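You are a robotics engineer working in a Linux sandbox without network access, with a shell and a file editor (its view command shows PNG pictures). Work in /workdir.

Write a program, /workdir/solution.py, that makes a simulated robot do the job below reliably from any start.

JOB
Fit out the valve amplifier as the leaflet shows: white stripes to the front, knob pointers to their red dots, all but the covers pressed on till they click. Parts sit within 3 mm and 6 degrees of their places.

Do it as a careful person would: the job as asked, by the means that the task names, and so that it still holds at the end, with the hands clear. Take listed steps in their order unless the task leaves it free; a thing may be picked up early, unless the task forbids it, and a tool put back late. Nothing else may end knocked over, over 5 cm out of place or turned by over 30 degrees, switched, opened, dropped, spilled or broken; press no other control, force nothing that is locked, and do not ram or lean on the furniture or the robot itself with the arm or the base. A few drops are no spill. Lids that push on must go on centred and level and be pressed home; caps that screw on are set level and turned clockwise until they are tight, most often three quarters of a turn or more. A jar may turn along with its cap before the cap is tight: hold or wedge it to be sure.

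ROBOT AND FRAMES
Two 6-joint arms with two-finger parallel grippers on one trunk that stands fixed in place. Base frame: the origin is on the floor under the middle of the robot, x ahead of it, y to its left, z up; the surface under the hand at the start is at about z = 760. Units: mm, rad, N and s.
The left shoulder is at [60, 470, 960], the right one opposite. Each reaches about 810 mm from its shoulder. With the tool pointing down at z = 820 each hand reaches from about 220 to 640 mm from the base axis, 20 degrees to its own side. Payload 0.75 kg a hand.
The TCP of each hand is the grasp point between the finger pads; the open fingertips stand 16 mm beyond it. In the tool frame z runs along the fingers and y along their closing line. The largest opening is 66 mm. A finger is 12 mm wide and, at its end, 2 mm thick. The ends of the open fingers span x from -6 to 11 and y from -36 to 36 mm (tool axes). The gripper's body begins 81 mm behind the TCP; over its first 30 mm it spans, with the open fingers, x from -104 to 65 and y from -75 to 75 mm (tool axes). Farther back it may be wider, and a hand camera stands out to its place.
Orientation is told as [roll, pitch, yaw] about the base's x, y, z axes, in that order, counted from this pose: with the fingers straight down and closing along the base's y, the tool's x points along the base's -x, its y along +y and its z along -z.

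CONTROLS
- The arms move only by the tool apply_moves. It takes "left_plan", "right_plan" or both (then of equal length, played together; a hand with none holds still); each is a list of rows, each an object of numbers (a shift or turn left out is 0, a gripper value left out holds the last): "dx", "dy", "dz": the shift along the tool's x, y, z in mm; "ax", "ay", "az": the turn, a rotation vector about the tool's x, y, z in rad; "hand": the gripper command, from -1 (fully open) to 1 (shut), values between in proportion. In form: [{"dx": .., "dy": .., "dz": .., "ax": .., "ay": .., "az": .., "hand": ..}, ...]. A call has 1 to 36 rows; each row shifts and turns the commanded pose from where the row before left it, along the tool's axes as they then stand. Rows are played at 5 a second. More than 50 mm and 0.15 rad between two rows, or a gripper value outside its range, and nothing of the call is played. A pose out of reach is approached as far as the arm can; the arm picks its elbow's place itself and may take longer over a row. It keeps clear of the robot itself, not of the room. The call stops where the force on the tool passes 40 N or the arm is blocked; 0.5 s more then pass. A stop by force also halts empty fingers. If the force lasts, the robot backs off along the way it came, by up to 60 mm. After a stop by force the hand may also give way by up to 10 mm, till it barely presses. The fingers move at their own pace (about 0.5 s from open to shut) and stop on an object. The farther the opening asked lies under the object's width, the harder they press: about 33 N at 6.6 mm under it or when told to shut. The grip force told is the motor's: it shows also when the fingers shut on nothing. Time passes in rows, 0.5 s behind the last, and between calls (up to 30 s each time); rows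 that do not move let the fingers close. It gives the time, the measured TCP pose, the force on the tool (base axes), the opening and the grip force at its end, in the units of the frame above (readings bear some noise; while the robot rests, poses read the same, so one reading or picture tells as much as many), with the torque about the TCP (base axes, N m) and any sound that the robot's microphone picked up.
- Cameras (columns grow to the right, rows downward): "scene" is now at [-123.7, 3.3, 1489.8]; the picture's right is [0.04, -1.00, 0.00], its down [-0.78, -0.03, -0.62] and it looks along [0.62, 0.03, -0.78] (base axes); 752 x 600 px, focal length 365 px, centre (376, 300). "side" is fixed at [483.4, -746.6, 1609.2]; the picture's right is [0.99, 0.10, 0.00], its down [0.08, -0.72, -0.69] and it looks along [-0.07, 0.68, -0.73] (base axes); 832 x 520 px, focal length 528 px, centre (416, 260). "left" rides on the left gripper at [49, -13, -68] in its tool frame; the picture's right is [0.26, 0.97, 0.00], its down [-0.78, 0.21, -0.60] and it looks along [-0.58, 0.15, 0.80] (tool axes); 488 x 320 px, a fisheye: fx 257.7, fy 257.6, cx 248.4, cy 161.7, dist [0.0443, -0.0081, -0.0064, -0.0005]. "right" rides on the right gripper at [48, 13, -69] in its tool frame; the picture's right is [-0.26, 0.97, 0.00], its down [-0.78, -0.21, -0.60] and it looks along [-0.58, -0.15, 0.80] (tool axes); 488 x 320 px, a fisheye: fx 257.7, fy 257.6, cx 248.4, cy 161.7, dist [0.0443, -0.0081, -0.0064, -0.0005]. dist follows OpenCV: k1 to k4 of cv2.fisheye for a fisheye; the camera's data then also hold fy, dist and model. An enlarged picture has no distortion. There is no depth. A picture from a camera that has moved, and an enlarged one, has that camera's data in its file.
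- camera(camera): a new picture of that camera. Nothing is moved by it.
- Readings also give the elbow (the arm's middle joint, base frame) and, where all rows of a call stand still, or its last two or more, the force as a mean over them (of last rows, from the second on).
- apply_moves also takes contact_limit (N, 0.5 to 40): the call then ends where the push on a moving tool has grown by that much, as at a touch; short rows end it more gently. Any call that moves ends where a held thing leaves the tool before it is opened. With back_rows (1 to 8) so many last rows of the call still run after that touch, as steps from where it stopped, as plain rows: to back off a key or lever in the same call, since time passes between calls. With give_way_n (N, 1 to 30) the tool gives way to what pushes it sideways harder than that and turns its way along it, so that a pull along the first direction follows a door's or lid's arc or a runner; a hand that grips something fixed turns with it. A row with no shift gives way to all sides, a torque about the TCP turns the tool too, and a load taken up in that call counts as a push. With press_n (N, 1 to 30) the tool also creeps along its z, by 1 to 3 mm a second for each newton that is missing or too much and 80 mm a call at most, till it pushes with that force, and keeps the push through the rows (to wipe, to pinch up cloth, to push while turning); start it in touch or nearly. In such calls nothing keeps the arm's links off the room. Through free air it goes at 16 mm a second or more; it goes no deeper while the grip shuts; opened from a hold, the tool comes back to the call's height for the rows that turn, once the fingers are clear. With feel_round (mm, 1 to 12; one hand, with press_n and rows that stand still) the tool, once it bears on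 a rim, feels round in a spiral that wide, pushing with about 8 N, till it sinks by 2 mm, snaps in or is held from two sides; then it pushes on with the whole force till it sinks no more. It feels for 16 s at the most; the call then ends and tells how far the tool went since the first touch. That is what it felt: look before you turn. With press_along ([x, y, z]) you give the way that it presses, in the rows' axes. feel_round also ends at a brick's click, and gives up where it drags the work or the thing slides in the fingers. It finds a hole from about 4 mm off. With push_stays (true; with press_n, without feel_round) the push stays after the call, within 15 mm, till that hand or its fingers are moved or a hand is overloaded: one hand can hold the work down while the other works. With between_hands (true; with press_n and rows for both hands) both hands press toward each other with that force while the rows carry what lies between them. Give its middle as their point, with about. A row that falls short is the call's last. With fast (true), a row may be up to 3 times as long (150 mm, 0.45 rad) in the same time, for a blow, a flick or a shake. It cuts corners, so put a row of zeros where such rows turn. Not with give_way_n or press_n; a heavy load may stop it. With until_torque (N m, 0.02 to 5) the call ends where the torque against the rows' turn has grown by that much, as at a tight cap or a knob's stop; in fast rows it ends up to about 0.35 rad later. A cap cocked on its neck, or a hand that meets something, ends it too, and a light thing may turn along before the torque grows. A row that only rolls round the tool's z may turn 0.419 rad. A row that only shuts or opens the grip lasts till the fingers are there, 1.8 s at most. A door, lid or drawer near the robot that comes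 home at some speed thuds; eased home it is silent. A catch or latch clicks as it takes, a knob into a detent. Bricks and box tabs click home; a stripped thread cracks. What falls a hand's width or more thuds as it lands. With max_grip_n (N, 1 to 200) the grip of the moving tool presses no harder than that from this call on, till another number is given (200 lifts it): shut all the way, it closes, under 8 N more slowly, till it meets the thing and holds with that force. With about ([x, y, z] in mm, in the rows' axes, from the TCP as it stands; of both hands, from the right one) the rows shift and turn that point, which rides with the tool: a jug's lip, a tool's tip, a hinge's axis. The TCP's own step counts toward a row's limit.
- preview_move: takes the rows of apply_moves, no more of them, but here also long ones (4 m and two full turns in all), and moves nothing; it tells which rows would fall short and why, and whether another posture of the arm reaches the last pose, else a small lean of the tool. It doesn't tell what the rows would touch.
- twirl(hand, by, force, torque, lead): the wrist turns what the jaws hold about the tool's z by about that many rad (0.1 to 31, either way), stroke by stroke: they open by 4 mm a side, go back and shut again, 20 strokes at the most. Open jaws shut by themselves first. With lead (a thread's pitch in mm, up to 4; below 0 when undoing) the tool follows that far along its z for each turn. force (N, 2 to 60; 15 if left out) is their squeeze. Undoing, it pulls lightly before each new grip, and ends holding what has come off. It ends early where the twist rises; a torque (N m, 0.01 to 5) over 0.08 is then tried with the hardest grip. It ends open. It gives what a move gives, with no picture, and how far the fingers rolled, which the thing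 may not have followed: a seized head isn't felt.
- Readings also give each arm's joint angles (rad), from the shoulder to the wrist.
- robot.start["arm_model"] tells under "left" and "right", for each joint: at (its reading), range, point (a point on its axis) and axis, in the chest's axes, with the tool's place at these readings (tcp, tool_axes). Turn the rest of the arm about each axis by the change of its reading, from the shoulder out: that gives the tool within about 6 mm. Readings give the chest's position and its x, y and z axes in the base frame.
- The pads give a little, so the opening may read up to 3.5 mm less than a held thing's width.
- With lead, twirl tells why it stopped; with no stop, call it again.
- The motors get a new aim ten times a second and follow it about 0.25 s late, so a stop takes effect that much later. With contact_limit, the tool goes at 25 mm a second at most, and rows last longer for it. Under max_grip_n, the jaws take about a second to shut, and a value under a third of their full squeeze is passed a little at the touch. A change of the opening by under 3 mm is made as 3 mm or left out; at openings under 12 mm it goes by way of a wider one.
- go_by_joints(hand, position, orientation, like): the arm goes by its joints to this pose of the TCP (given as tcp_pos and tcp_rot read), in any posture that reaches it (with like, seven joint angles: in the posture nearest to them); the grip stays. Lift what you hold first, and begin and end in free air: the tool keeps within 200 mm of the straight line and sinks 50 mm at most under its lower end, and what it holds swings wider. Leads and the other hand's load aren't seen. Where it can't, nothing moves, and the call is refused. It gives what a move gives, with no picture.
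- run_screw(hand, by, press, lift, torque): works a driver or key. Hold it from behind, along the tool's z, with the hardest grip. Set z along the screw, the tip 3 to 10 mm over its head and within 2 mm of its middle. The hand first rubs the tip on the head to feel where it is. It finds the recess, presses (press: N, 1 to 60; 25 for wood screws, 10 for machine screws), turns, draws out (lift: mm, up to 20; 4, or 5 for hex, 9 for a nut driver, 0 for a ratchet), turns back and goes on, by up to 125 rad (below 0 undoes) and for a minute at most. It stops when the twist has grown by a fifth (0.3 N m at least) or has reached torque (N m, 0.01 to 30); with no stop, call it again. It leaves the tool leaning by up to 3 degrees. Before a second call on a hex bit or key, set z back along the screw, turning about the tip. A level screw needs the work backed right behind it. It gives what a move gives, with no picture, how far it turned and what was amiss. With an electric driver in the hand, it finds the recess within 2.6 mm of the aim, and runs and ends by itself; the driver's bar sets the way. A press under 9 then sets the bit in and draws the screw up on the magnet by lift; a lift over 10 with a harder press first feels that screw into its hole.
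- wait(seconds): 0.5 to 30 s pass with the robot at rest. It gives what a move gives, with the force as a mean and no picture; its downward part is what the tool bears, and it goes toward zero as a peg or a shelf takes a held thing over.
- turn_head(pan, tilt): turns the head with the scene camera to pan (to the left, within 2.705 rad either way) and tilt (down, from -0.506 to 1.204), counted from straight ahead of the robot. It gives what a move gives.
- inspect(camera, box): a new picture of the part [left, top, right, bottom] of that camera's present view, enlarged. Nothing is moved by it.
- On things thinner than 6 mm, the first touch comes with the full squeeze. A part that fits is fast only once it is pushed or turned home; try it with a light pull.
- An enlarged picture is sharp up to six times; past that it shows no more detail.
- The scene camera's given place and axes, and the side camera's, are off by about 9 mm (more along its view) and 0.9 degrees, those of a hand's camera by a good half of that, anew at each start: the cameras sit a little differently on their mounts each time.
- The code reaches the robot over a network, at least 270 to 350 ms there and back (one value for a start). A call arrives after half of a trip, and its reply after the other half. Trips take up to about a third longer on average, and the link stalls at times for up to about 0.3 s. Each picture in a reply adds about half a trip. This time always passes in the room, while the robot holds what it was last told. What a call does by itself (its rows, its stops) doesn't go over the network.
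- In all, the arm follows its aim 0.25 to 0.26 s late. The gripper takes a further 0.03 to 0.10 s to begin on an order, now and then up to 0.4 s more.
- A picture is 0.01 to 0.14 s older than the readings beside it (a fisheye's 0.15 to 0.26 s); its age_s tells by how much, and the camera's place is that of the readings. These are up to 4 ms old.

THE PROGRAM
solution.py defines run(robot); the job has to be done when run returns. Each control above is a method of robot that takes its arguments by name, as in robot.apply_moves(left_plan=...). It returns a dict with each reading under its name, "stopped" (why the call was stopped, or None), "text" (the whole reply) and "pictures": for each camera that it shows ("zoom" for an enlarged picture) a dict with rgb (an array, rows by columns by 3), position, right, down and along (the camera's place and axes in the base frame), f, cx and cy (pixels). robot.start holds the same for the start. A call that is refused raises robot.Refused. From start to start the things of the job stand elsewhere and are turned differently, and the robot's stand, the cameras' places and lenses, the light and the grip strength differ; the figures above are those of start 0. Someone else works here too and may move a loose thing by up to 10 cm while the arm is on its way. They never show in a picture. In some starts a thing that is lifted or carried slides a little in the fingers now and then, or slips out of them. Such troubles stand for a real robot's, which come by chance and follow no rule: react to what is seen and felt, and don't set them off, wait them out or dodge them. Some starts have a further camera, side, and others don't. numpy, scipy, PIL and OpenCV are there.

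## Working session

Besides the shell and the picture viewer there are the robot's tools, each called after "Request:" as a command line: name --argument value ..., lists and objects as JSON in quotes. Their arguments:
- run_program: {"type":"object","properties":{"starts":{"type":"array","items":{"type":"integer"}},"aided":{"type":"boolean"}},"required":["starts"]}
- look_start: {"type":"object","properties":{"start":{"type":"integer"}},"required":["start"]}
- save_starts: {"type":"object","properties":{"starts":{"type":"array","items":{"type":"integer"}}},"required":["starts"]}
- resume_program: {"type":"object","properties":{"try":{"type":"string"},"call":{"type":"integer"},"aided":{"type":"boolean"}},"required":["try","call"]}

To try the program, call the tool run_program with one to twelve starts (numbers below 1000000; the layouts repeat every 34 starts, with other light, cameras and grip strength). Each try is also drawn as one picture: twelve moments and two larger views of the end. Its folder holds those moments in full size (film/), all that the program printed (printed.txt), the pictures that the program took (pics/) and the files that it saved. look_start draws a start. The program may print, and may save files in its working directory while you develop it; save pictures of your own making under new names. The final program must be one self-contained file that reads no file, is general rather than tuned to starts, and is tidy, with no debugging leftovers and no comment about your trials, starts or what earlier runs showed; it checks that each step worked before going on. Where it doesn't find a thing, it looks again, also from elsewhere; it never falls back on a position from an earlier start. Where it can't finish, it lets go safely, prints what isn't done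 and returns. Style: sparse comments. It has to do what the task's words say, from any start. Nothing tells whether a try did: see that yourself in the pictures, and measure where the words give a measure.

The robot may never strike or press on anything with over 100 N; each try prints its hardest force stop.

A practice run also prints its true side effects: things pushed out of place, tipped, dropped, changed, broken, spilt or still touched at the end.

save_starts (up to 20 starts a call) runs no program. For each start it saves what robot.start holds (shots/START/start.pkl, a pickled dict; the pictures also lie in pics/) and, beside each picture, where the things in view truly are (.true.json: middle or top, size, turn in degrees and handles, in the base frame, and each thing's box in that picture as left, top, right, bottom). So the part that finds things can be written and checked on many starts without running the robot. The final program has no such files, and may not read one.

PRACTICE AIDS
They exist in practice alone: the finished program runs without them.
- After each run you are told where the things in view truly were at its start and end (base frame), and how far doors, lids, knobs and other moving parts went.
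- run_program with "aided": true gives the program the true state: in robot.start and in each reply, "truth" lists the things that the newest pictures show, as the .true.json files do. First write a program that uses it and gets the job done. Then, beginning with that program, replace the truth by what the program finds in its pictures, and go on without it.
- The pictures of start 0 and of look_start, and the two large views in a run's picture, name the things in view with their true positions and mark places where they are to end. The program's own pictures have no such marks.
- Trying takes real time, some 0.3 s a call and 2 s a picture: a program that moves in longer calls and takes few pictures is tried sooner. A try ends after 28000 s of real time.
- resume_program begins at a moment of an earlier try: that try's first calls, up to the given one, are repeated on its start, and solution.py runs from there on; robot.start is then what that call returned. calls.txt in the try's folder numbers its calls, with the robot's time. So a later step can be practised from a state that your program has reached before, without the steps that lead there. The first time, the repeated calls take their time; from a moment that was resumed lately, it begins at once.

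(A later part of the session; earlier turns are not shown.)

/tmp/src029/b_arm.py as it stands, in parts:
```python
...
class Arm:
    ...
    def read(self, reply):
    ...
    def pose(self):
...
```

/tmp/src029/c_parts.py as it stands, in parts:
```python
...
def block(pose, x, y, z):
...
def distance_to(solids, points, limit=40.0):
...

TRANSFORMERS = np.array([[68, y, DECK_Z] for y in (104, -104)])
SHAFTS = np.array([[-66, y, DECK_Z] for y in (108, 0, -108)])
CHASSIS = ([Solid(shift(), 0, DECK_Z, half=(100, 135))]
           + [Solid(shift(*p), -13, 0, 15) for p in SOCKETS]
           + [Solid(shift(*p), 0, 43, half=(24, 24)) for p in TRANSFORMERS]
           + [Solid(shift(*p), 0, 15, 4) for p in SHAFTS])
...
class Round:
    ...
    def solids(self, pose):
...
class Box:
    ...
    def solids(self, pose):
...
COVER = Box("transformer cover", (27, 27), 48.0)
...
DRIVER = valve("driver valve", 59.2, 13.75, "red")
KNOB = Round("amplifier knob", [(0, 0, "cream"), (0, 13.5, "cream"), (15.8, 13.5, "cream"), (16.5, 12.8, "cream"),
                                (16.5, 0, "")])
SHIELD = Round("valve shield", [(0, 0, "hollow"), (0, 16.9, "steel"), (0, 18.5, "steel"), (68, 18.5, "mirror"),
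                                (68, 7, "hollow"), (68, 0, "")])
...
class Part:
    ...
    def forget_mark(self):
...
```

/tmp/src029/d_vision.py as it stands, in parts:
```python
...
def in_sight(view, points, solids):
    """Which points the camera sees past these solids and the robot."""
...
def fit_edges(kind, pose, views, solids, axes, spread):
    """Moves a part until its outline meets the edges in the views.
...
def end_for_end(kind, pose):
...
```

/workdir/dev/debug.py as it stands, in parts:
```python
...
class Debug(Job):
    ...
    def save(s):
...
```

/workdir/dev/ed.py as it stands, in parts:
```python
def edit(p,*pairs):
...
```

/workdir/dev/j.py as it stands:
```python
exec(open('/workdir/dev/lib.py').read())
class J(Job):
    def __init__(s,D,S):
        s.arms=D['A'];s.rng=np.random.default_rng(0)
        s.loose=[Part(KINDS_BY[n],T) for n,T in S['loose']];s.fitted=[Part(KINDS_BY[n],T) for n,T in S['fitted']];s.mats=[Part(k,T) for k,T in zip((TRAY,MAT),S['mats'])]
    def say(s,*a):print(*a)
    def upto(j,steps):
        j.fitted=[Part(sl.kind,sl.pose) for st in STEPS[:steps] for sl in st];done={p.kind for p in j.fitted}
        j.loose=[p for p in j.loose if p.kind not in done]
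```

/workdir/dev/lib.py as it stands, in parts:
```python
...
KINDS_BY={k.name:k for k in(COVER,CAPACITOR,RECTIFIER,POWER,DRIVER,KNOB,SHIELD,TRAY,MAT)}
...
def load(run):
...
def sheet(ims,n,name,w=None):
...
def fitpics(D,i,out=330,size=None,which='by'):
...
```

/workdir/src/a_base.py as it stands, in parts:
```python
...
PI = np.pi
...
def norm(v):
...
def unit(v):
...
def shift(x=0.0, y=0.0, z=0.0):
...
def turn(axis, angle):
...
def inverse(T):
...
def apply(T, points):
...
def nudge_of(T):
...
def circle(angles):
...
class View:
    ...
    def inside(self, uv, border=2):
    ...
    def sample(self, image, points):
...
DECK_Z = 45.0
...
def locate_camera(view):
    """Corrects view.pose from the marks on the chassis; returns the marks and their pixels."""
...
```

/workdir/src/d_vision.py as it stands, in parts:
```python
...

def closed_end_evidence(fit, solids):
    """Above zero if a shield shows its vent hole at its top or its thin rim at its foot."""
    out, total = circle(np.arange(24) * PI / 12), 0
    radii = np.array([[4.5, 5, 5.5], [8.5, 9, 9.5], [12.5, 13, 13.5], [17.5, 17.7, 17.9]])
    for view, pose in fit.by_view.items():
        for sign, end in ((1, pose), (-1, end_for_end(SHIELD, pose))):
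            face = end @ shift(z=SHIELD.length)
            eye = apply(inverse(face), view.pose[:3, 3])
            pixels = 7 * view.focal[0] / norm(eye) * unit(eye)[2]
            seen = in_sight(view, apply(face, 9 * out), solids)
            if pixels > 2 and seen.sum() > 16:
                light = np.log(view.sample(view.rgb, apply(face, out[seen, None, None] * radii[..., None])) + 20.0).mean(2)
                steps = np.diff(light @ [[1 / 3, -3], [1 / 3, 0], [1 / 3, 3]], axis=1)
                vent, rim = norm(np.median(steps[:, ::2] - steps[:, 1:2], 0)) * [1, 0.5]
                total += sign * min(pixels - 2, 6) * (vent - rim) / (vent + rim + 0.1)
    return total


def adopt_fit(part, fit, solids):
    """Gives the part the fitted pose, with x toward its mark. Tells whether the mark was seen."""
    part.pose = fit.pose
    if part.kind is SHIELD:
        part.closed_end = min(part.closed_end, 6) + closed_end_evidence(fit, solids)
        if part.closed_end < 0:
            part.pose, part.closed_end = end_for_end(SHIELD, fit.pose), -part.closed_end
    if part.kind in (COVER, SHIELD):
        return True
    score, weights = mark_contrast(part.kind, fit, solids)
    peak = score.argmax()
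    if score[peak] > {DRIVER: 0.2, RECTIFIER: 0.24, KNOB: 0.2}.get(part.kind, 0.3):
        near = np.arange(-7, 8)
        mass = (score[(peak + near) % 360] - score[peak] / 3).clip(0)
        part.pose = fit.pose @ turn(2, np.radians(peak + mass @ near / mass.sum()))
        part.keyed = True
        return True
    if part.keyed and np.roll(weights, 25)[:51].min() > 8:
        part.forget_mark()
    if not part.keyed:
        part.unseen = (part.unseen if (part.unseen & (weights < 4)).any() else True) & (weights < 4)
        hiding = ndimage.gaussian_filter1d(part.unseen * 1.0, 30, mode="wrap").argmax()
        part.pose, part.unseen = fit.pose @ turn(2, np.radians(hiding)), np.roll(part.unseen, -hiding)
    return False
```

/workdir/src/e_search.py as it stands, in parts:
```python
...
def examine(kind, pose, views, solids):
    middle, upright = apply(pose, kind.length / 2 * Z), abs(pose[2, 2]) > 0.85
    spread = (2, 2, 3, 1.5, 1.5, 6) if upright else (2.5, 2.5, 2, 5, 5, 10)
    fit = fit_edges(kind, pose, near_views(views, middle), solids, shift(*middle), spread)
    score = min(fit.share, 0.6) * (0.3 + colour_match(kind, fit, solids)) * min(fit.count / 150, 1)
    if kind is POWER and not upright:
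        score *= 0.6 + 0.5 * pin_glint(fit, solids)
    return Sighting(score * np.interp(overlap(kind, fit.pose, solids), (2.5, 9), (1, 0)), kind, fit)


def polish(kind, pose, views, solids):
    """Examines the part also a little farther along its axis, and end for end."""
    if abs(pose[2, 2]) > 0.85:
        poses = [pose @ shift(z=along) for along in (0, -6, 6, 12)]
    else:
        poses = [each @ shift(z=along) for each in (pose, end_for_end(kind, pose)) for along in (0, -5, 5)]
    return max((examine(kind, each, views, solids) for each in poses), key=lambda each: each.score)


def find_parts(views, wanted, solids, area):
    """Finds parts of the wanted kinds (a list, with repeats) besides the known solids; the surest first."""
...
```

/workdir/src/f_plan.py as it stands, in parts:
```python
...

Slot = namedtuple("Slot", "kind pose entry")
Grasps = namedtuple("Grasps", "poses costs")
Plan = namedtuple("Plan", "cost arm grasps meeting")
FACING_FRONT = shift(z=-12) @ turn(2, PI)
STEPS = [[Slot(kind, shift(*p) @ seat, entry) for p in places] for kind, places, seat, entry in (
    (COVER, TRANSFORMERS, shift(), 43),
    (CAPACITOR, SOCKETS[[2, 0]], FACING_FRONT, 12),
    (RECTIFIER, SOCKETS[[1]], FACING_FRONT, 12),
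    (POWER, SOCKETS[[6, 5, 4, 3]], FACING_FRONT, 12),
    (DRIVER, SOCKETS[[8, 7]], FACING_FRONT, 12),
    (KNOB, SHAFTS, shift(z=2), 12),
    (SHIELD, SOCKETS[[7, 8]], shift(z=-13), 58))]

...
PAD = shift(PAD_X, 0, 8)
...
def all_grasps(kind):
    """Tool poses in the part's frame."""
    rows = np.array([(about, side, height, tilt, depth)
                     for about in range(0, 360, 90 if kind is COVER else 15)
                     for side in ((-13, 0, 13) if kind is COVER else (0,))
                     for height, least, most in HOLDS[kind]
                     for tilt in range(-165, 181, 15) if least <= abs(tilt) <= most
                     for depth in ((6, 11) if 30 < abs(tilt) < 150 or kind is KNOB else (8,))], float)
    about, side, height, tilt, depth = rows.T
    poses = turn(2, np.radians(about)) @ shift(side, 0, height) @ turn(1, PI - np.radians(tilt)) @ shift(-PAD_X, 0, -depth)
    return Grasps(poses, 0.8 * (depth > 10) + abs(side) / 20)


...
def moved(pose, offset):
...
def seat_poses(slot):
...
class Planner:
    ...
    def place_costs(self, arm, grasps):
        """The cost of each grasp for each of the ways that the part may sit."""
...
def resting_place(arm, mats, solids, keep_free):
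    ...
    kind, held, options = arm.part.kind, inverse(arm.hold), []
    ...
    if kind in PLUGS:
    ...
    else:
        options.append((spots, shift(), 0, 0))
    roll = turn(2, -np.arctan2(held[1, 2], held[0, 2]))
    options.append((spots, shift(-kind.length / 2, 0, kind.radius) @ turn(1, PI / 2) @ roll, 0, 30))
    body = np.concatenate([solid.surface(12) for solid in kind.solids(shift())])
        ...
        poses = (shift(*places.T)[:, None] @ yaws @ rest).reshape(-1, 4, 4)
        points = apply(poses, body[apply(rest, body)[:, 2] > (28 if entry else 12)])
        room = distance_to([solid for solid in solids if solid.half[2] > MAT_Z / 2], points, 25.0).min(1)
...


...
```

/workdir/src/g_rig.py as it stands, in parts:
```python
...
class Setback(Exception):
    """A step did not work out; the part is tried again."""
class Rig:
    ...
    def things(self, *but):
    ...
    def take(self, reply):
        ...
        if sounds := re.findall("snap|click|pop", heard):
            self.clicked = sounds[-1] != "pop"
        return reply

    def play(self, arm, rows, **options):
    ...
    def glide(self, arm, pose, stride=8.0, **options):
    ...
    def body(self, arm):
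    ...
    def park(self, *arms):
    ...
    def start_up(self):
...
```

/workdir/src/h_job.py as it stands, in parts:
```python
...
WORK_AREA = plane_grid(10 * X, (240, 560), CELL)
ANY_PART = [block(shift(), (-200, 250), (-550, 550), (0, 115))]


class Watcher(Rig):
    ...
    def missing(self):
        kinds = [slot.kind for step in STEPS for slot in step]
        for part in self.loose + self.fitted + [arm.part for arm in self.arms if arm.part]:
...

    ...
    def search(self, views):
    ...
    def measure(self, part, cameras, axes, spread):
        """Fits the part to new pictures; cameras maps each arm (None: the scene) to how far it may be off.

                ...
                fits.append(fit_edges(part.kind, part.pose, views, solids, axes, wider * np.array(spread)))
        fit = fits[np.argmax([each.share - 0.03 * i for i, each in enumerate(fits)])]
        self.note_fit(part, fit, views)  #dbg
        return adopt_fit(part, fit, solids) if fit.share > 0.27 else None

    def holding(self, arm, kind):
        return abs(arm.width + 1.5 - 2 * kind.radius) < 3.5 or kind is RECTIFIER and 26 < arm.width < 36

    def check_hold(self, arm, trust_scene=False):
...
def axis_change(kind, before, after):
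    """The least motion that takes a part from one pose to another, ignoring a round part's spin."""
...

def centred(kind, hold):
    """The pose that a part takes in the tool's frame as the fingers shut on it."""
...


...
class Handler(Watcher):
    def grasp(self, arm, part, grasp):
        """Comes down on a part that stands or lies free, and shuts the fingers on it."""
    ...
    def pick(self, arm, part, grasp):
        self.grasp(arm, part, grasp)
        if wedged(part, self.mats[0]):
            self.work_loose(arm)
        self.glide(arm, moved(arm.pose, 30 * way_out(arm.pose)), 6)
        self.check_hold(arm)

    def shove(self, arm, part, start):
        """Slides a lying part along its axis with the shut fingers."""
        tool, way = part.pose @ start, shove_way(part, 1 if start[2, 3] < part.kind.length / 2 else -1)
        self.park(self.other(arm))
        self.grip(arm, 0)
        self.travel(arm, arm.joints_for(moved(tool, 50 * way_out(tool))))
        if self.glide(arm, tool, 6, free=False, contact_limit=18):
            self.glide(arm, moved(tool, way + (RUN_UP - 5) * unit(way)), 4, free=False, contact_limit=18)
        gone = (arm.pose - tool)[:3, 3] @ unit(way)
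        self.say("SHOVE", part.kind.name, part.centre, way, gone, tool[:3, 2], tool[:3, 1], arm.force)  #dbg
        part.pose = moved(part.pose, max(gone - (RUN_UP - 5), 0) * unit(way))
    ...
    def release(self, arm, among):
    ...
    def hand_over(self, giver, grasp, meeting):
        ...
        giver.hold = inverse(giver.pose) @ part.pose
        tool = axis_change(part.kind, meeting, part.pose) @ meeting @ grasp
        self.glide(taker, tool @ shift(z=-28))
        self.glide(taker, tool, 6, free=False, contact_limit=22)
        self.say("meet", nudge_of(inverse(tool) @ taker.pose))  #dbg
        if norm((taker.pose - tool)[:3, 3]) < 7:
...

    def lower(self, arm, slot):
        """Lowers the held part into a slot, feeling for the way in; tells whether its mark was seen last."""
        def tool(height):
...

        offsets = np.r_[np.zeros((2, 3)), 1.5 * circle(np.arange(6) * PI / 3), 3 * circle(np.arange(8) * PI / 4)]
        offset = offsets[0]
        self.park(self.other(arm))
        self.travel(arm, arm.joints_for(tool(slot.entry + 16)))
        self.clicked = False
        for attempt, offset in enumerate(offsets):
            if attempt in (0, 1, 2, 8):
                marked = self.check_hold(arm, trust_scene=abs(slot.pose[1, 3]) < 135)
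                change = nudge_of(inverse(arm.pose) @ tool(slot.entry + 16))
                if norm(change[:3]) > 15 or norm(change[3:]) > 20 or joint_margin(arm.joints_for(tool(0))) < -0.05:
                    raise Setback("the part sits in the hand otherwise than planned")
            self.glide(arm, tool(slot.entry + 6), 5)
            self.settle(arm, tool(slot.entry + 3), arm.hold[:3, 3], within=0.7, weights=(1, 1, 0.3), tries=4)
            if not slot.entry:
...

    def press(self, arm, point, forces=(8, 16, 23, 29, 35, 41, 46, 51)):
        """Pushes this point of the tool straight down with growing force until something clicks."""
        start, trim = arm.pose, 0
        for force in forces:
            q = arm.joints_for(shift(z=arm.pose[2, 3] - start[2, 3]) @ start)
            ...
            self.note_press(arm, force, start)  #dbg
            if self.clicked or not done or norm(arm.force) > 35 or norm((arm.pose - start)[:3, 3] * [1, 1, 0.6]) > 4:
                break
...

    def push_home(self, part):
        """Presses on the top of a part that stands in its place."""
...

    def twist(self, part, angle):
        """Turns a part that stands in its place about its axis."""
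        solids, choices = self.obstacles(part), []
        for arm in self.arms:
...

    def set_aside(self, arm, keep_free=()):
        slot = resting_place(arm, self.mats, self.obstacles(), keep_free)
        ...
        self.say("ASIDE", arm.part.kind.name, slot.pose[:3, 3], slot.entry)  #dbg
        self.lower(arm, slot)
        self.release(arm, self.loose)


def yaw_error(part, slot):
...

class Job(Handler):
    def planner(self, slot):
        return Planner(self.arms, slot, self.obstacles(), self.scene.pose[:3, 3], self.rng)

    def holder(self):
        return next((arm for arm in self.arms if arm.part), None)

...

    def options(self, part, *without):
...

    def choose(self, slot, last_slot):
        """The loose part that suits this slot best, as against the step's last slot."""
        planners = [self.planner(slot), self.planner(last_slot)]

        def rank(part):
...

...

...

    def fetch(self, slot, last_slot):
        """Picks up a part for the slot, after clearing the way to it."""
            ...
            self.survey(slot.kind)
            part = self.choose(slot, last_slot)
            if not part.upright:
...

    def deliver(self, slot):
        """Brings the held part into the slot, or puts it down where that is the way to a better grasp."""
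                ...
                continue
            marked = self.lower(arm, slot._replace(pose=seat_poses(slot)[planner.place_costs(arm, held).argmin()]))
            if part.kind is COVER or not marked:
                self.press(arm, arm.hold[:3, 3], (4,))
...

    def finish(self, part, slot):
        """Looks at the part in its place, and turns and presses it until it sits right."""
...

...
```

```bash
cd /workdir && cat > /tmp/a.py <<'E'
exec(open('/workdir/dev/j.py').read())
D=load('030_start14');ims=[]
for i in (88,89,90,92):ims+=fitpics(D,i,300,150,'start')[:4]
sheet(ims,5,'a.png')
for e in D['servo']:
    if 2040<e['t']<2062:print(round(e['t']),e['arm'],e['q'],e['n'],e['werr'],e['F'])
print([D['log'][n]['widths'] for i in (88,89,90,92) for n in D['fits'][i]['views'][:1]])
E
python3 /tmp/a.py; grep -B8 -A3 "otherwise" runs/030_start120/notes.txt | cut -c1-120; grep FINAL runs/030_start7/notes.txt | cut -c10-100
```

```text
2045 right [ 0.66  0.78  1.17  0.02  1.26 -0.38] 6 [-0.17  0.33 -0.87] [-2.  -0.7 -4.9]
2053 right [0.75 0.54 1.75 2.25 0.71 0.16] 21 [-0.08 -0.45 -0.46] [ 6.   3.9 -4.4]
2061 left [ 0.94  0.27  1.38 -0.13  1.02  0.24] 16 [1.42 0.77 0.17] [-3.7  4.8 -1.5]
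[[33.6, 34.9], [49.6, 35.5], [49.6, 35.8], [49.6, 35.2]]
[1289|94] PLAN amplifier knob [-114.1 -284. 16.8] up True right 7.54 h12/t0
[1298|94] fit 54 [ 0.5 -0.6 -0.3 0. 0. 0. ] 0.86 96 mark 2 0.97 0.01 1.81
[1305|94] pick pick [ 2.7 0. 0.9 -0.2 0. -0.4] [1.5 0.1 3.8]
[1308|94] settled 1 [-0.1 0.1 -0.2]
[1310|94] width 26.0
[1313|94] fit 55 [-0.2 0.7 0. 0.2 0.2 -0. ] 0.81 72 mark 2 0.65 0.05 1.05
[1313|95] PLAN amplifier knob [-114.7 -284.2 47.2] up True right 6.09 h12/t0
[1324|95] fit 56 [-0.4 -0.6 -0.8 -0.5 -0.4 0. ] 0.71 68 mark -2 0.94 0.84 0.07
[1324|95] SETBACK amplifier knob the part sits in the hand otherwise than planned
[1324|95] PLAN amplifier knob [-69.9 102.1 67.6] up True right 6.2 h13/t0
[1328|95] fit 57 [-0.1 -0.1 0.1 0.2 0.1 0. ] 0.79 63 mark -2 0.87 0.88 0.06
[1343|95] settled 3 [-0.5 -0.3 -5.8]
] FINAL transformer cover True [-0.2 -0.3 -1.3] 0.0
] FINAL transformer cover True [-0.3 0.3 -1.7] 0.0
] FINAL capacitor False [0.1 0. 0.8] -0.46
] FINAL capacitor False [0.1 0. 0.8] -0.79
] FINAL rectifier valve True [ 0.1 -0. 1.2] -0.71
] FINAL power valve True [ 0.2 -0. 1.1] -1.45
] FINAL power valve True [0.2 0. 1.1] 0.13
] FINAL power valve True [0.2 0. 1.1] -0.07
] FINAL power valve True [0.2 0.1 1.2] -0.64
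] FINAL driver valve None [0.1 0.1 1.1] -0.05
] FINAL driver valve None [0.1 0.1 1.3] -1.23
] FINAL amplifier knob True [0. 0.1 1. ] -0.78
] FINAL amplifier knob True [0.1 0. 0.7] -0.85
] FINAL amplifier knob True [0.1 0. 0.8] 0.98
] FINAL valve shield True [ 0. 0.1 -0.1] 0.0
] FINAL valve shield True [ 0. 0.1 -0.4] 0.0
```

View /workdir/v/a.png

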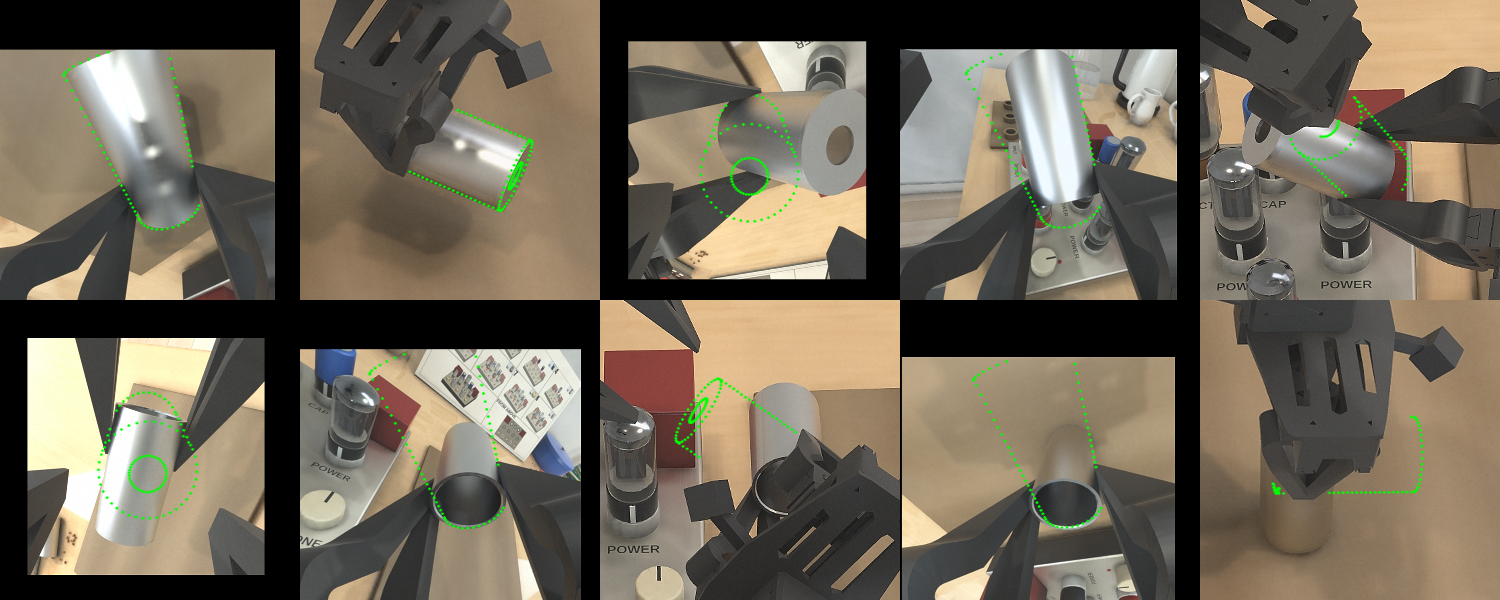

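```bash
cd /workdir && cat > /tmp/a.py <<'E'
exec(open('/workdir/dev/j.py').read())
R=[];Sv=[]
for r in sorted(glob.glob('/workdir/runs/030_*')+glob.glob('/workdir/runs/029_*')+glob.glob('/workdir/runs/025_*')):
    try:D=pickle.load(open(r+'/log.pkl','rb'))
    except Exception as e:continue
    Sv+=[(e['q'][2],*e['werr'],e['n']) for e in D['servo'] if e['t']>110]
    for i,f in enumerate(D['fits']):
        e=D['log'][f['views'][0]];tag=e['tag']
        if 'hand_over' in tag and 'check_hold' not in tag or 'lower' in tag:
            k=int(np.argmin([w if norm(apply(inverse(f['pose']),apply(T,PAD[:3,3]))[:2])<20 else 99 for w,T in zip(e['widths'],e['tools'])]));T=e['tools'][k]
            h=apply(inverse(f['pose']),apply(T,PAD[:3,3]))[2]
            ang=np.degrees(np.arccos(np.clip(f['start'][:3,2]@f['pose'][:3,2],-1,1)))
            d=norm(apply(f['pose']@inverse(f['start']),apply(T,PAD[:3,3]))-apply(T,PAD[:3,3]))
            R.append((f['kind'],h,ang,d,r[-12:],i))
for k in KINDS_BY:
    A=np.array([x[1:4] for x in R if x[0]==k])
    if len(A):print(k,*[f'h{lo}:n{m.sum()} a{np.median(A[m,1]):.1f}/{A[m,1].max():.1f} d{A[m,2].max():.1f};' for lo in range(0,90,12) if (m:=(A[:,0]>=lo)&(A[:,0]<lo+12)).any()])
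for x in R:
    if x[2]>3.5 or x[3]>3:print(x[0],np.round(x[1:4],1),*x[4:])
Sv=np.array(Sv)
for lo in np.arange(.4,1.5,.1):
    m=(Sv[:,0]>lo)&(Sv[:,0]<lo+.1)
    if m.any():print(round(lo,1),m.sum(),np.percentile(norm(Sv[m,1:4]),[50,90,100]))
E
python3 /tmp/a.py
```

```text
transformer cover h24:n87 a0.3/3.9 d1.9; h36:n15 a0.3/3.4 d3.9;
capacitor h12:n37 a0.3/8.6 d2.4; h24:n11 a0.2/0.7 d1.3; h36:n4 a0.2/0.8 d3.6; h48:n73 a0.2/1.7 d4.0;
rectifier valve h12:n6 a0.3/0.7 d1.6; h60:n14 a0.4/3.1 d3.5; h72:n15 a0.2/0.6 d1.5;
power valve h12:n9 a0.3/1.0 d1.9; h36:n10 a0.3/0.8 d0.8; h48:n77 a0.2/1.3 d3.5; h60:n30 a0.3/0.9 d2.0;
driver valve h12:n3 a0.3/0.4 d0.8; h24:n2 a0.1/0.1 d0.4; h36:n46 a0.2/0.8 d3.9; h48:n1 a0.2/0.2 d0.7;
amplifier knob h0:n69 a0.2/0.9 d2.0; h12:n50 a0.2/0.9 d2.2;
valve shield h0:n5 a1.9/3.2 d6.0; h12:n11 a0.5/2.9 d3.9; h24:n3 a0.1/0.2 d0.9; h36:n6 a0.1/0.2 d0.7; h48:n36 a0.2/1.3 d1.2;
power valve [55.2  1.3  3.5] /029_start14 42
capacitor [57.   1.6  4. ] s/029_start7 15
transformer cover [34.6  3.5  1.3] 030_start114 35
capacitor [18.5  8.6  1.8] 030_start114 40
transformer cover [33.9  3.9  1.8] /030_start14 4
rectifier valve [65.4  0.3  3.5] /030_start14 30
valve shield [10.7  0.9  3.9] /030_start14 92
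valve shield [12.7  2.9  3.9] /030_start14 96
valve shield [10.1  3.2  6. ] /030_start14 97
transformer cover [37.2  0.4  3.9] /030_start19 6
capacitor [38.3  0.8  3.6] /030_start19 12
driver valve [46.9  0.7  3.9] s/030_start7 59
0.4 3 [1.05 2.28 2.59]
0.5 41 [ 2.5  9.  11.7]
0.6 153 [ 2.09  6.75 22.17]
0.7 309 [ 1.88  4.47 11.12]
0.8 445 [ 1.68  3.63 21.3 ]
0.9 411 [1.65 3.51 8.75]
1.0 453 [ 1.57  3.14 18.51]
1.1 542 [ 1.5   2.94 21.47]
1.2 390 [1.43 2.74 9.02]
1.3 329 [1.54 3.15 5.98]
1.4 309 [ 1.39  2.89 19.65]
```

```bash
cd /workdir && cat > /tmp/a.py <<'E'
import re,glob,numpy as np,collections
G=collections.defaultdict(list)
for f in glob.glob('runs/0[23][059]_*/notes.txt'):
    L=open(f).read().split('\n')
    for p,l in zip(L,L[1:]):
        m=re.search(r'(CHECK|FINAL) (.*?) (True|False|None) ?(True|False)? \[(.*)\] (\S+)',l)
        s=re.search(r'\] (\d\.\d+) (\d+)',p)
        if m and s:G[m[2],m[1],m[3],m[4]].append([*map(float,m[5].split()),float(m[6]),float(s[1]),float(s[2])])
for k in sorted(G,key=str):
    A=np.array(G[k]);print(*k,len(A),'z',A[:,2].min(),A[:,2].max(),'xy',np.hypot(A[:,0],A[:,1]).max().round(1),'yaw',A[:,3].min(),A[:,3].max(),'share',A[:,4].min(),'n',A[:,5].min())
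E
python3 /tmp/a.py
```

```text
amplifier knob CHECK True False 7 z 1.3 2.2 xy 0.3 yaw -1.91 1.9 share 0.69 n 48.0
amplifier knob CHECK True True 127 z -0.7 2.3 xy 0.2 yaw -7.3 6.78 share 0.6 n 48.0
amplifier knob FINAL True None 23 z -0.0 1.0 xy 0.3 yaw -1.98 2.12 share 0.58 n 48.0
capacitor CHECK True False 2 z 1.9 2.1 xy 0.2 yaw -0.68 -0.36 share 0.83 n 130.0
capacitor CHECK True True 50 z 0.6 1.0 xy 0.1 yaw -0.79 1.26 share 0.8 n 130.0
capacitor FINAL False None 12 z 0.0 0.8 xy 0.3 yaw -0.79 1.09 share 0.84 n 102.0
capacitor FINAL True None 4 z 0.5 0.7 xy 0.2 yaw -0.34 0.08 share 0.85 n 116.0
driver valve CHECK True False 2 z 2.0 2.2 xy 0.2 yaw -1.24 -0.81 share 0.63 n 114.0
driver valve CHECK True True 47 z 0.5 1.3 xy 0.2 yaw -2.92 0.92 share 0.59 n 114.0
driver valve FINAL None None 16 z 0.7 1.3 xy 0.2 yaw -2.92 0.75 share 0.0 n 0.0
power valve CHECK True False 1 z 2.0 2.0 xy 0.2 yaw 0.09 0.09 share 0.62 n 120.0
power valve CHECK True True 96 z 0.7 1.3 xy 0.2 yaw -1.7 1.23 share 0.57 n 118.0
power valve FINAL False None 1 z 1.0 1.0 xy 0.2 yaw -0.08 -0.08 share 0.67 n 111.0
power valve FINAL True None 31 z -0.1 1.2 xy 0.3 yaw -1.55 1.07 share 0.62 n 112.0
rectifier valve CHECK True True 24 z 0.8 1.2 xy 0.2 yaw -0.55 0.84 share 0.69 n 130.0
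rectifier valve FINAL True None 8 z 0.5 1.2 xy 0.2 yaw -0.71 0.45 share 0.69 n 121.0
transformer cover CHECK True False 51 z -2.1 -0.5 xy 1.3 yaw 0.0 0.0 share 0.7 n 102.0
transformer cover FINAL True None 16 z -1.9 -0.7 xy 1.2 yaw 0.0 0.0 share 0.79 n 78.0
valve shield CHECK True True 42 z -1.1 -0.1 xy 0.2 yaw 0.0 0.0 share 0.74 n 118.0
valve shield FINAL True None 16 z -1.1 -0.1 xy 0.3 yaw 0.0 0.0 share 0.75 n 118.0
```

```bash
cd /workdir && cat > /tmp/a.py <<'E'
import re,glob,numpy as np,collections
G=collections.defaultdict(list)
for f in glob.glob('runs/0[23][059]_*/notes.txt'):
    k=None;n=None
    for l in open(f):
        if m:=re.search(r'PLAN (\w+ ?\w*) \[',l):k=m[1]
        if m:=re.search(r'probe (\d+)',l):n=int(m[1])
        if ' down ' in l and n is not None:G[k].append(n);n=None
for k in G:print(k,np.bincount(G[k]))
exec(open('/workdir/dev/j.py').read())
B=Box('t',(24,24),43.)
for run in ('030_start7','030_start118','030_start119'):
    D=load(run);V=[]
    for e in D['log']:
        if 'calibrate_arm' in e['tag'] and locate_camera(e['v']):e['v'].slack=.05;V.append(e['v'])
    for p in TRANSFORMERS:
        f=fit_edges(B,shift(*p),V,CHASSIS[:1],shift(*p),(1,1,1,.1,.1,.1));print(f.pose[:3,3],round(f.share,2))
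E
python3 /tmp/a.py
```

```text
transformer cover [41  4  2  1  2  1  0  0  0  0  0  0  0  0  0  2]
capacitor [50  3  2  0  0  0  1]
rectifier valve [23  0  0  0  0  0  1]
power valve [87  9]
driver valve [44  2  0  1]
amplifier knob [58  8  0  0  0  1  1  0  0  0  0  0  1]
valve shield [42]
[ 67.16 103.2   44.63] 0.48
[  66.99 -103.3    45.12] 0.47
[ 67.03 103.15  44.95] 0.49
[  67.04 -103.24   45.02] 0.54
[ 67.31 103.21  44.71] 0.53
[  67.02 -103.23   44.95] 0.53
```

```bash
cd /workdir && cat > /tmp/a.py <<'E'
exec(open('/workdir/dev/j.py').read())
def ev(view,face,solids):
    eye=apply(inverse(face),view.pose[:3,3]);pixels=view.focal[0]/norm(eye)*unit(eye)[2]
    P=apply(face@turn(2,np.arange(4)*PI/2),np.array([[u,v,0] for v in range(-18,19,6) for u in (20,21,22,24.7,25.3,25.9)])).reshape(28,6,3)
    seen=in_sight(view,P[:,2],solids)
    if pixels<.3 or seen.sum()<14:return
    L=np.log(view.sample(view.rgb,P[seen])[...,0]+20.)
    return pixels,unit(eye)[2],np.percentile(L[:,3:].max(1)-L[:,:3].max(1),35)
for run in ('030_start114','030_start7','030_start14','030_start19','030_start118','030_start119','030_start113'):
    D=load(run);R={1:[],-1:[],0:[]}
    for i,f in enumerate(D['fits']):
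        if f['kind']!=COVER.name:continue
        S=CHASSIS+[s for n,p in f['others'] for s in KINDS_BY[n].solids(p)];flip=run.endswith('114') and 2<=i<=30
        for n,pose in f['by'].items():
            for sign,end in ((1,pose),(-1,end_for_end(COVER,pose))):
                r=ev(D['log'][n]['v'],end@shift(z=48),S)
                if r:R[-sign if flip else sign].append(r)
    for k,name in((1,'closed'),(-1,'open')):
        A=np.array(R[k])
        if len(A):A=A[np.argsort(-k*A[:,2])];print(run,name,len(A),np.median(A[:,2]).round(2),'worst',A[:4].round(2).tolist())
E
python3 /tmp/a.py
```

```text
030_start114 closed 12 -0.01 worst [[0.54, 0.15, 0.0], [0.87, 0.18, -0.01], [2.25, 0.74, -0.01], [5.46, 1.0, -0.01]]
030_start114 open 45 0.46 worst [[5.24, 0.9, 0.08], [5.23, 0.9, 0.08], [5.92, 0.98, 0.09], [5.24, 0.91, 0.09]]
030_start7 closed 18 -0.01 worst [[2.13, 0.7, 0.0], [2.1, 0.41, 0.0], [0.39, 0.08, 0.0], [2.03, 0.67, 0.0]]
030_start14 closed 15 -0.01 worst [[2.12, 0.41, 0.0], [0.6, 0.12, 0.0], [2.01, 0.67, 0.0], [2.51, 0.82, -0.0]]
030_start19 closed 11 -0.01 worst [[2.49, 0.48, 0.01], [0.7, 0.15, 0.0], [5.66, 0.98, 0.0], [2.23, 0.73, -0.01]]
030_start118 closed 17 -0.01 worst [[3.17, 0.59, 0.0], [2.22, 0.73, 0.0], [2.17, 0.71, -0.0], [2.2, 0.73, -0.01]]
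030_start119 closed 18 -0.02 worst [[2.19, 0.72, 0.01], [2.03, 0.67, 0.01], [2.12, 0.7, 0.0], [2.19, 0.72, 0.0]]
030_start113 closed 15 -0.01 worst [[0.4, 0.08, 0.01], [5.68, 0.97, 0.01], [1.85, 0.37, 0.01], [2.23, 0.73, 0.0]]
```

```bash
cd /workdir && cat > /tmp/e.py <<'E'
exec(open('dev/ed.py').read())
edit('c_parts.py',('[[68, y, DECK_Z] for y in (104, -104)]','[[67, y, DECK_Z] for y in (103.2, -103.2)]'))
edit('d_vision.py',
(('def closed_end_evidence(','''    score, weights = mark_contrast'''),'''def shield_end(view, face, solids):
    """From 1 where this end of a shield shows its vent hole, to -1 where it shows its thin rim."""
    out = circle(np.arange(24) * PI / 12)
    radii = np.array([[4.5, 5, 5.5], [8.5, 9, 9.5], [12.5, 13, 13.5], [17.5, 17.7, 17.9]])
    seen = in_sight(view, apply(face, 9 * out), solids)
    if seen.sum() <= 16:
        return 0
    light = np.log(view.sample(view.rgb, apply(face, out[seen, None, None] * radii[..., None])) + 20.0).mean(2)
    steps = np.diff(light @ [[1 / 3, -3], [1 / 3, 0], [1 / 3, 3]], axis=1)
    vent, rim = norm(np.median(steps[:, ::2] - steps[:, 1:2], 0)) * [1, 0.5]
    return (vent - rim) / (vent + rim + 0.1)


def cover_end(view, face, solids):
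    """1 where this end of a cover is plain, -1 where it shows a light rim round a darker inside."""
    side = np.array([[u, v, 0] for v in range(-18, 19, 6) for u in (20, 21, 22, 24.7, 25.3, 25.9)])
    points = apply(face @ turn(2, np.arange(4) * PI / 2), side).reshape(-1, 6, 3)
    seen = in_sight(view, points[:, 2], solids)
    if seen.sum() < 14:
        return 0
    light = np.log(view.sample(view.rgb, points[seen])[..., 0] + 20.0)
    return np.sign(0.04 - np.percentile(light[:, 3:].max(1) - light[:, :3].max(1), 35))


def closed_end_evidence(kind, fit, solids):
    """Above zero if the closed end of a shield or cover is where the fit has it."""
    detail, judge = (7, shield_end) if kind is SHIELD else (2.5, cover_end)
    total = 0
    for view, pose in fit.by_view.items():
        for sign, end in ((1, pose), (-1, end_for_end(kind, pose))):
            face = end @ shift(z=kind.length)
            eye = apply(inverse(face), view.pose[:3, 3])
            pixels = detail * view.focal[0] / norm(eye) * unit(eye)[2]
            if pixels > 2:
                total += sign * min(pixels - 2, 6) * judge(view, face, solids)
    return total


def adopt_fit(part, fit, solids):
    """Gives the part the fitted pose, with x toward its mark. Tells whether the mark was seen."""
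    part.pose = fit.pose
    if part.kind in (COVER, SHIELD):
        part.closed_end = min(part.closed_end, 6) + closed_end_evidence(part.kind, fit, solids)
        if part.closed_end < 0:
            part.pose, part.closed_end = end_for_end(part.kind, fit.pose), -part.closed_end
        return True
'''),
('''    if not part.keyed:
        part.unseen = (''','''    if part.kind is KNOB and (weights > 8).all():
        part.pose = end_for_end(KNOB, fit.pose)
        part.forget_mark()
    elif not part.keyed:
        part.unseen = ('''))
edit('e_search.py',
('''    spread = (2, 2, 3, 1.5, 1.5, 6) if upright else''','''    spread = (2, 2, 3, 1.5, 1.5, 6) if upright and kind is not COVER else'''),
('''    """Examines the part also a little farther along its axis, and end for end."""
    if abs(pose[2, 2]) > 0.85:
''','''    """Examines the part also in the poses that look much like this one."""
    if kind is COVER:
        middle = shift(z=kind.length / 2)
        poses = [pose @ middle @ turn(axis, angle) @ inverse(middle) for axis in (0, 1) for angle in (0, 0.3, -0.3, PI / 2)]
    elif abs(pose[2, 2]) > 0.85:
'''))
edit('f_plan.py',
('''    return Grasps(poses, 0.8 * (depth > 10) + abs(side) / 20)
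''','''    swing = np.maximum(abs(height - 0.55 * kind.length) - 18, 0) / (3 if kind is SHIELD else 10)
    return Grasps(poses, 0.8 * (depth > 10) + abs(side) / 20 + swing)
'''),
(('''        options.append((spots, shift(), 0, 0))
''','''    options.append((spots, shift(-kind'''),'''        options += [(spots, shift(), 0, 0), (spots, end_for_end(kind, shift()), 0, 0)]
    roll = -np.arctan2(held[1, 2], held[0, 2])
    roll = turn(2, round(roll / PI * 2) * PI / 2 if kind is COVER else roll)
'''),
('''body[apply(rest, body)[:, 2] > (28 if entry else 12)])''','''body[body[:, 2] > 27] if entry else body)'''))
edit('g_rig.py',
('        self.clicked = False\n','        self.clicked = self.popped = False\n'),
('''            self.clicked = sounds[-1] != "pop"
''','''            self.clicked = sounds[-1] != "pop"
            self.popped |= "pop" in sounds
'''))
edit('h_job.py',
('''        fit = fits[np.argmax([each.share - 0.03 * i for i, each in enumerate(fits)])]
''','''        fit = fits[np.argmax([each.share - 0.03 * i for i, each in enumerate(fits)])]
        if fit.share < 0.4 and any(arm.part is part for arm in self.arms):
            swung = [fit_edges(part.kind, axes @ turn(1, angle) @ inverse(axes) @ part.pose, views, solids, axes, 2 * np.array(spread))
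                     for angle in np.arange(1, 24) * PI / 12]
            fit = max([fit] + [each for each in swung if each.share > max(0.36, fit.share + 0.1) and each.count > 40],
                      key=lambda each: each.share)
'''),
('''        tool = axis_change(part.kind, meeting, part.pose) @ meeting @ grasp
''','''        tool = axis_change(part.kind, meeting, part.pose) @ meeting @ grasp
        if far_apart(tool, meeting @ grasp):
            raise Setback("the part sits in the hand otherwise than planned")
'''),
('''def centred(kind, hold):''','''def far_apart(a, b):
    change = nudge_of(inverse(a) @ b)
    return norm(change[:3]) > 15 or norm(change[3:]) > 20


def centred(kind, hold):'''),
('''    def lower(self, arm, slot):''','''    def lower(self, arm, slot, blind=False):'''),
('''        offset = offsets[0]
''','''        offset, marked = offsets[0], False
'''),
('''            if attempt in (0, 1, 2, 8):
''','''            if attempt in (0, 1, 2, 8) and not blind:
'''),
('''                change = nudge_of(inverse(arm.pose) @ tool(slot.entry + 16))
                if norm(change[:3]) > 15 or norm(change[3:]) > 20 or joint_margin''','''                if far_apart(arm.pose, tool(slot.entry + 16)) or joint_margin'''),
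('''            self.glide(arm, tool(slot.entry + 6), 5)
''','''            if blind and not slot.entry:
                break
            self.glide(arm, tool(slot.entry + 6), 5)
'''),
('''    def press(self, arm, point, forces=(8, 16, 23, 29, 35, 41, 46, 51)):
        """Pushes this point of the tool straight down with growing force until something clicks."""
        start, trim = arm.pose, 0
''','''    def press(self, arm, point, forces=FORCES):
        """Pushes this point of the tool straight down (or pulls it up) with growing force, until a click or pop."""
        start, trim, clicked = arm.pose, 0, self.clicked
'''),
('''            if self.clicked or not done or''','''            if self.clicked != clicked or not done or'''),
('''ANY_PART = [block(shift(), (-200, 250), (-550, 550), (0, 115))]
''','''ANY_PART = [block(shift(), (-200, 250), (-550, 550), (0, 115))]
FORCES = np.array([8, 16, 23, 29, 35, 41, 46, 51])
'''),
('''    def twist(self, part, angle):
        """Turns a part that stands in its place about its axis."""
''','''    def take_hold(self, part, angle):
        """Grasps a part that stands in its place, with room to turn it by this angle."""
'''),
('''        self.grasp(arm, part, grasp)
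        turns = ''','''        self.grasp(arm, part, grasp)
        return arm

    def pull_off(self, part, slot):
        arm = self.take_hold(part, 0)
        start, self.clicked = arm.pose, True
        self.press(arm, arm.hold[:3, 3], -FORCES)
        if self.clicked:
            arm.hold = inverse(arm.pose) @ part.pose
            self.release(arm, self.fitted)
        else:
            self.glide(arm, moved(start, (slot.entry + 16) * Z), 4)

    def twist(self, part, angle):
        arm = self.take_hold(part, angle)
        turns = '''),
('''    def set_aside(self, arm, keep_free=()):''','''    def set_aside(self, arm, keep_free=(), blind=False):'''),
('''        self.lower(arm, slot)
        self.release(arm, self.loose)
''','''        self.lower(arm, slot, blind)
        self.release(arm, self.loose)
'''),
('''            if part.kind is COVER or not marked:''','''            if part.kind in (COVER, KNOB) or not marked:'''),
(('''    def finish(self, part, slot):''',None),'''    def look_at_seat(self, part, slot):
        self.park(*self.arms)
        part.pose = slot.pose @ turn(2, yaw_error(part, slot))
        return self.measure(part, {None: 0.1}, slot.pose, (0.4, 0.4, 2, 0.5, 0.5, 1))

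    def finish(self, part, slot):
        """Looks at the part in its place, and turns and presses it until it sits right."""
        twists = pushes = 0
        for _ in range(9):
            marked = self.look_at_seat(part, slot)
            offset, error = (part.pose - slot.pose)[:3, 3], yaw_error(part, slot)
            self.say("CHECK", part.kind.name, marked, self.clicked, offset, np.degrees(error))  #dbg
            if marked is None or norm(offset[:2]) > 3:
                self.fitted.remove(part)
                raise Setback("the part is not in its place")
            fast = self.clicked or part.kind is COVER or pushes > 1 and offset[2] < 1.3
            if fast and abs(error) > np.radians(4.6):
                self.pull_off(part, slot)
                raise Setback("the part clicked home askew")
            if not fast and twists < 4 and (not marked or abs(error) > np.radians(2 + 0.4 * twists)):
                self.twist(part, -np.clip(error, -1.7, 1.7))
                twists += 1
            elif not fast or offset[2] > 2:
                self.push_home(part)
                pushes += 1
            else:
                return
        raise Setback("the part does not sit right")

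    def recover(self, let_go):
        for arm in self.arms:
            if arm.part and not self.holding(arm, arm.part.kind):
                arm.part = None
        for blind in (False, True):
            if let_go and self.holder():
                with suppress(Setback, self.robot.Refused):
                    self.set_aside(self.holder(), blind=blind)

    def fit(self, slot):
        part, trouble = self.done.pop(slot, None), "no way to its place was found"
        for attempt in range(1, ATTEMPTS + 1):
            try:
                if part not in self.fitted:
                    if self.holder() and self.holder().part.kind is not slot.kind:
                        self.set_aside(self.holder())
                    if not self.holder():
                        self.fetch(slot)
                    part = self.holder().part
                    self.deliver(slot)
                if part in self.fitted:
                    self.finish(part, slot)
                    self.done[slot] = part
                    return
            except (Setback, self.robot.Refused) as setback:
                trouble = str(setback)
                self.say("SETBACK", slot.kind.name, trouble)  #dbg
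                self.recover(let_go=attempt % 3 == 0)
        raise Setback(f"{slot.kind.name}: {trouble}")

    def review(self):
        """Looks over the fitted parts, and mends any that has come loose."""
        self.popped = False
        for slot, part in list(self.done.items()):
            if part.kind is DRIVER and distance_to(self.things(part), part.centre) < 0:
                continue
            height = part.pose[2, 3]
            gone = self.look_at_seat(part, slot) is None
            self.say("FINAL", part.kind.name, gone, (part.pose - slot.pose)[:3, 3], np.degrees(yaw_error(part, slot)), part.pose[2, 3] - height)  #dbg
            if gone or part.pose[2, 3] > height + 0.7 or abs(yaw_error(part, slot)) > np.radians(5.2):
                self.clicked = False
                self.fit(slot)

    def stand_back(self):
        """Puts down what is still held and takes both hands away from the work."""
        self.recover(let_go=True)
        for arm in self.arms:
            with suppress(Setback, self.robot.Refused):
                self.park(arm)


def run(robot):
    job = Job(robot)
    try:
        job.start_up()
    except (Setback, robot.Refused) as setback:
        print(f"Nothing is fitted: {setback}.")
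        return
    try:
        for slot in SLOTS:
            job.fit(slot)
            if job.popped or slot is SLOTS[-1]:
                job.review()
    except (Setback, robot.Refused) as setback:
        print(f"Stopped at the {setback}. Not fitted: {', '.join(slot.kind.name for slot in SLOTS if slot not in job.done)}.")
    job.stand_back()
'''),
('''class Job(Handler):
''','''class Job(Handler):
    def __init__(self, robot):
        super().__init__(robot)
        self.done = {}

'''),
('''    def choose(self, slot, last_slot):
        """The loose part that suits this slot best, as against the step's last slot."""
        planners = [self.planner(slot), self.planner(last_slot)]
''','''    def choose(self, slot):
        """The loose part that suits this slot best, as against the last slot of its kind."""
        planners = [self.planner(slot), self.planner([each for each in SLOTS if each.kind is slot.kind][-1])]
'''),
('def fetch(self, slot, last_slot):','def fetch(self, slot):'),
('self.choose(slot, last_slot)','self.choose(slot)'),
('kinds = [slot.kind for step in STEPS for slot in step]','kinds = [slot.kind for slot in SLOTS]'),
('slot._replace(pose=seat_poses(slot)[planner.place_costs(arm, held).argmin()])','Slot(slot.kind, seat_poses(slot)[planner.place_costs(arm, held).argmin()], slot.entry)'))
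edit('f_plan.py',
('''Slot = namedtuple("Slot", "kind pose entry")
''','''class Slot:
    """A place for a part; entry is how far the part slides down into it."""

    def __init__(self, kind, pose, entry):
        self.kind, self.pose, self.entry = kind, pose, entry


'''),
('STEPS = [[Slot(kind, shift(*p) @ seat, entry) for p in places] for kind','SLOTS = [Slot(kind, shift(*p) @ seat, entry) for kind'),
('shift(z=-13), 58))]','shift(z=-13), 58)) for p in places]'))
edit('/workdir/dev/j.py',('class J(Job):','STEPS=[[s for s in SLOTS if s.kind is k] for k in dict.fromkeys(s.kind for s in SLOTS)]\nclass J(Job):'))
E
python3 /tmp/e.py; cat > dev/e6.py <<'E'
ATTEMPTS=7
def run(robot):
    s=Debug(robot)
    try:
        s.start_up()
        for slot in SLOTS:
            if s.robot.last['t']>3600:return
            try:
                s.fit(slot)
                if s.popped or slot is SLOTS[-1]:s.review()
            except Setback as e:
                s.say('GAVE UP',e);s.stand_back()
                if s.holder():return
        s.stand_back()
    except Exception:s.say(traceback.format_exc())
    finally:s.save()
E
sh b.sh; cat > /tmp/a.py <<'E'
exec(open('/workdir/dev/j.py').read())
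D=load('030_start114')
for i in (0,1,2,3):
    S=D['surveys'][i];j=J(D,S);j.loose=[p for p in j.loose if p.kind is not COVER];views=[D['log'][n]['v'] for n in S['views']]
    t=time.process_time();F=find_parts(views,j.missing(),j.things(),WORK_AREA)
    print(i,[(p.kind.name[:5],p.centre,p.pose[:3,2],round(p.score,2),round(p.closed_end,1)) for p in F],time.process_time()-t)
E
python3 /tmp/a.py
```

```text
0 [('trans', array([  94.59, -241.46,   31.7 ]), array([-0.01,  0.  ,  1.  ]), np.float64(0.64), np.float64(2.7)), ('trans', array([  98.87, -351.02,   32.11]), array([-0.01,  0.  ,  1.  ]), np.float64(0.56), np.float64(0.8))] 12.547451387
1 [('trans', array([  98.73, -351.38,   32.5 ]), array([-0.01,  0.01,  1.  ]), np.float64(0.62), np.float64(1.2)), ('trans', array([  95.55, -236.5 ,   30.35]), array([ 0.01,  0.  , -1.  ]), np.float64(0.61), np.float64(3.0))] 13.129121295
2 [('trans', array([  98.79, -351.06,   32.64]), array([0., 0., 1.]), np.float64(0.6), np.float64(1.3)), ('trans', array([ 90.02, 319.8 ,  39.35]), array([-0.12,  0.35, -0.93]), np.float64(0.56), np.float64(2.4))] 15.609543373999998
3 [('trans', array([ 90.36, 319.81,  39.97]), array([-0.16,  0.36, -0.92]), np.float64(0.6), np.float64(1.4))] 10.686598576999998
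```

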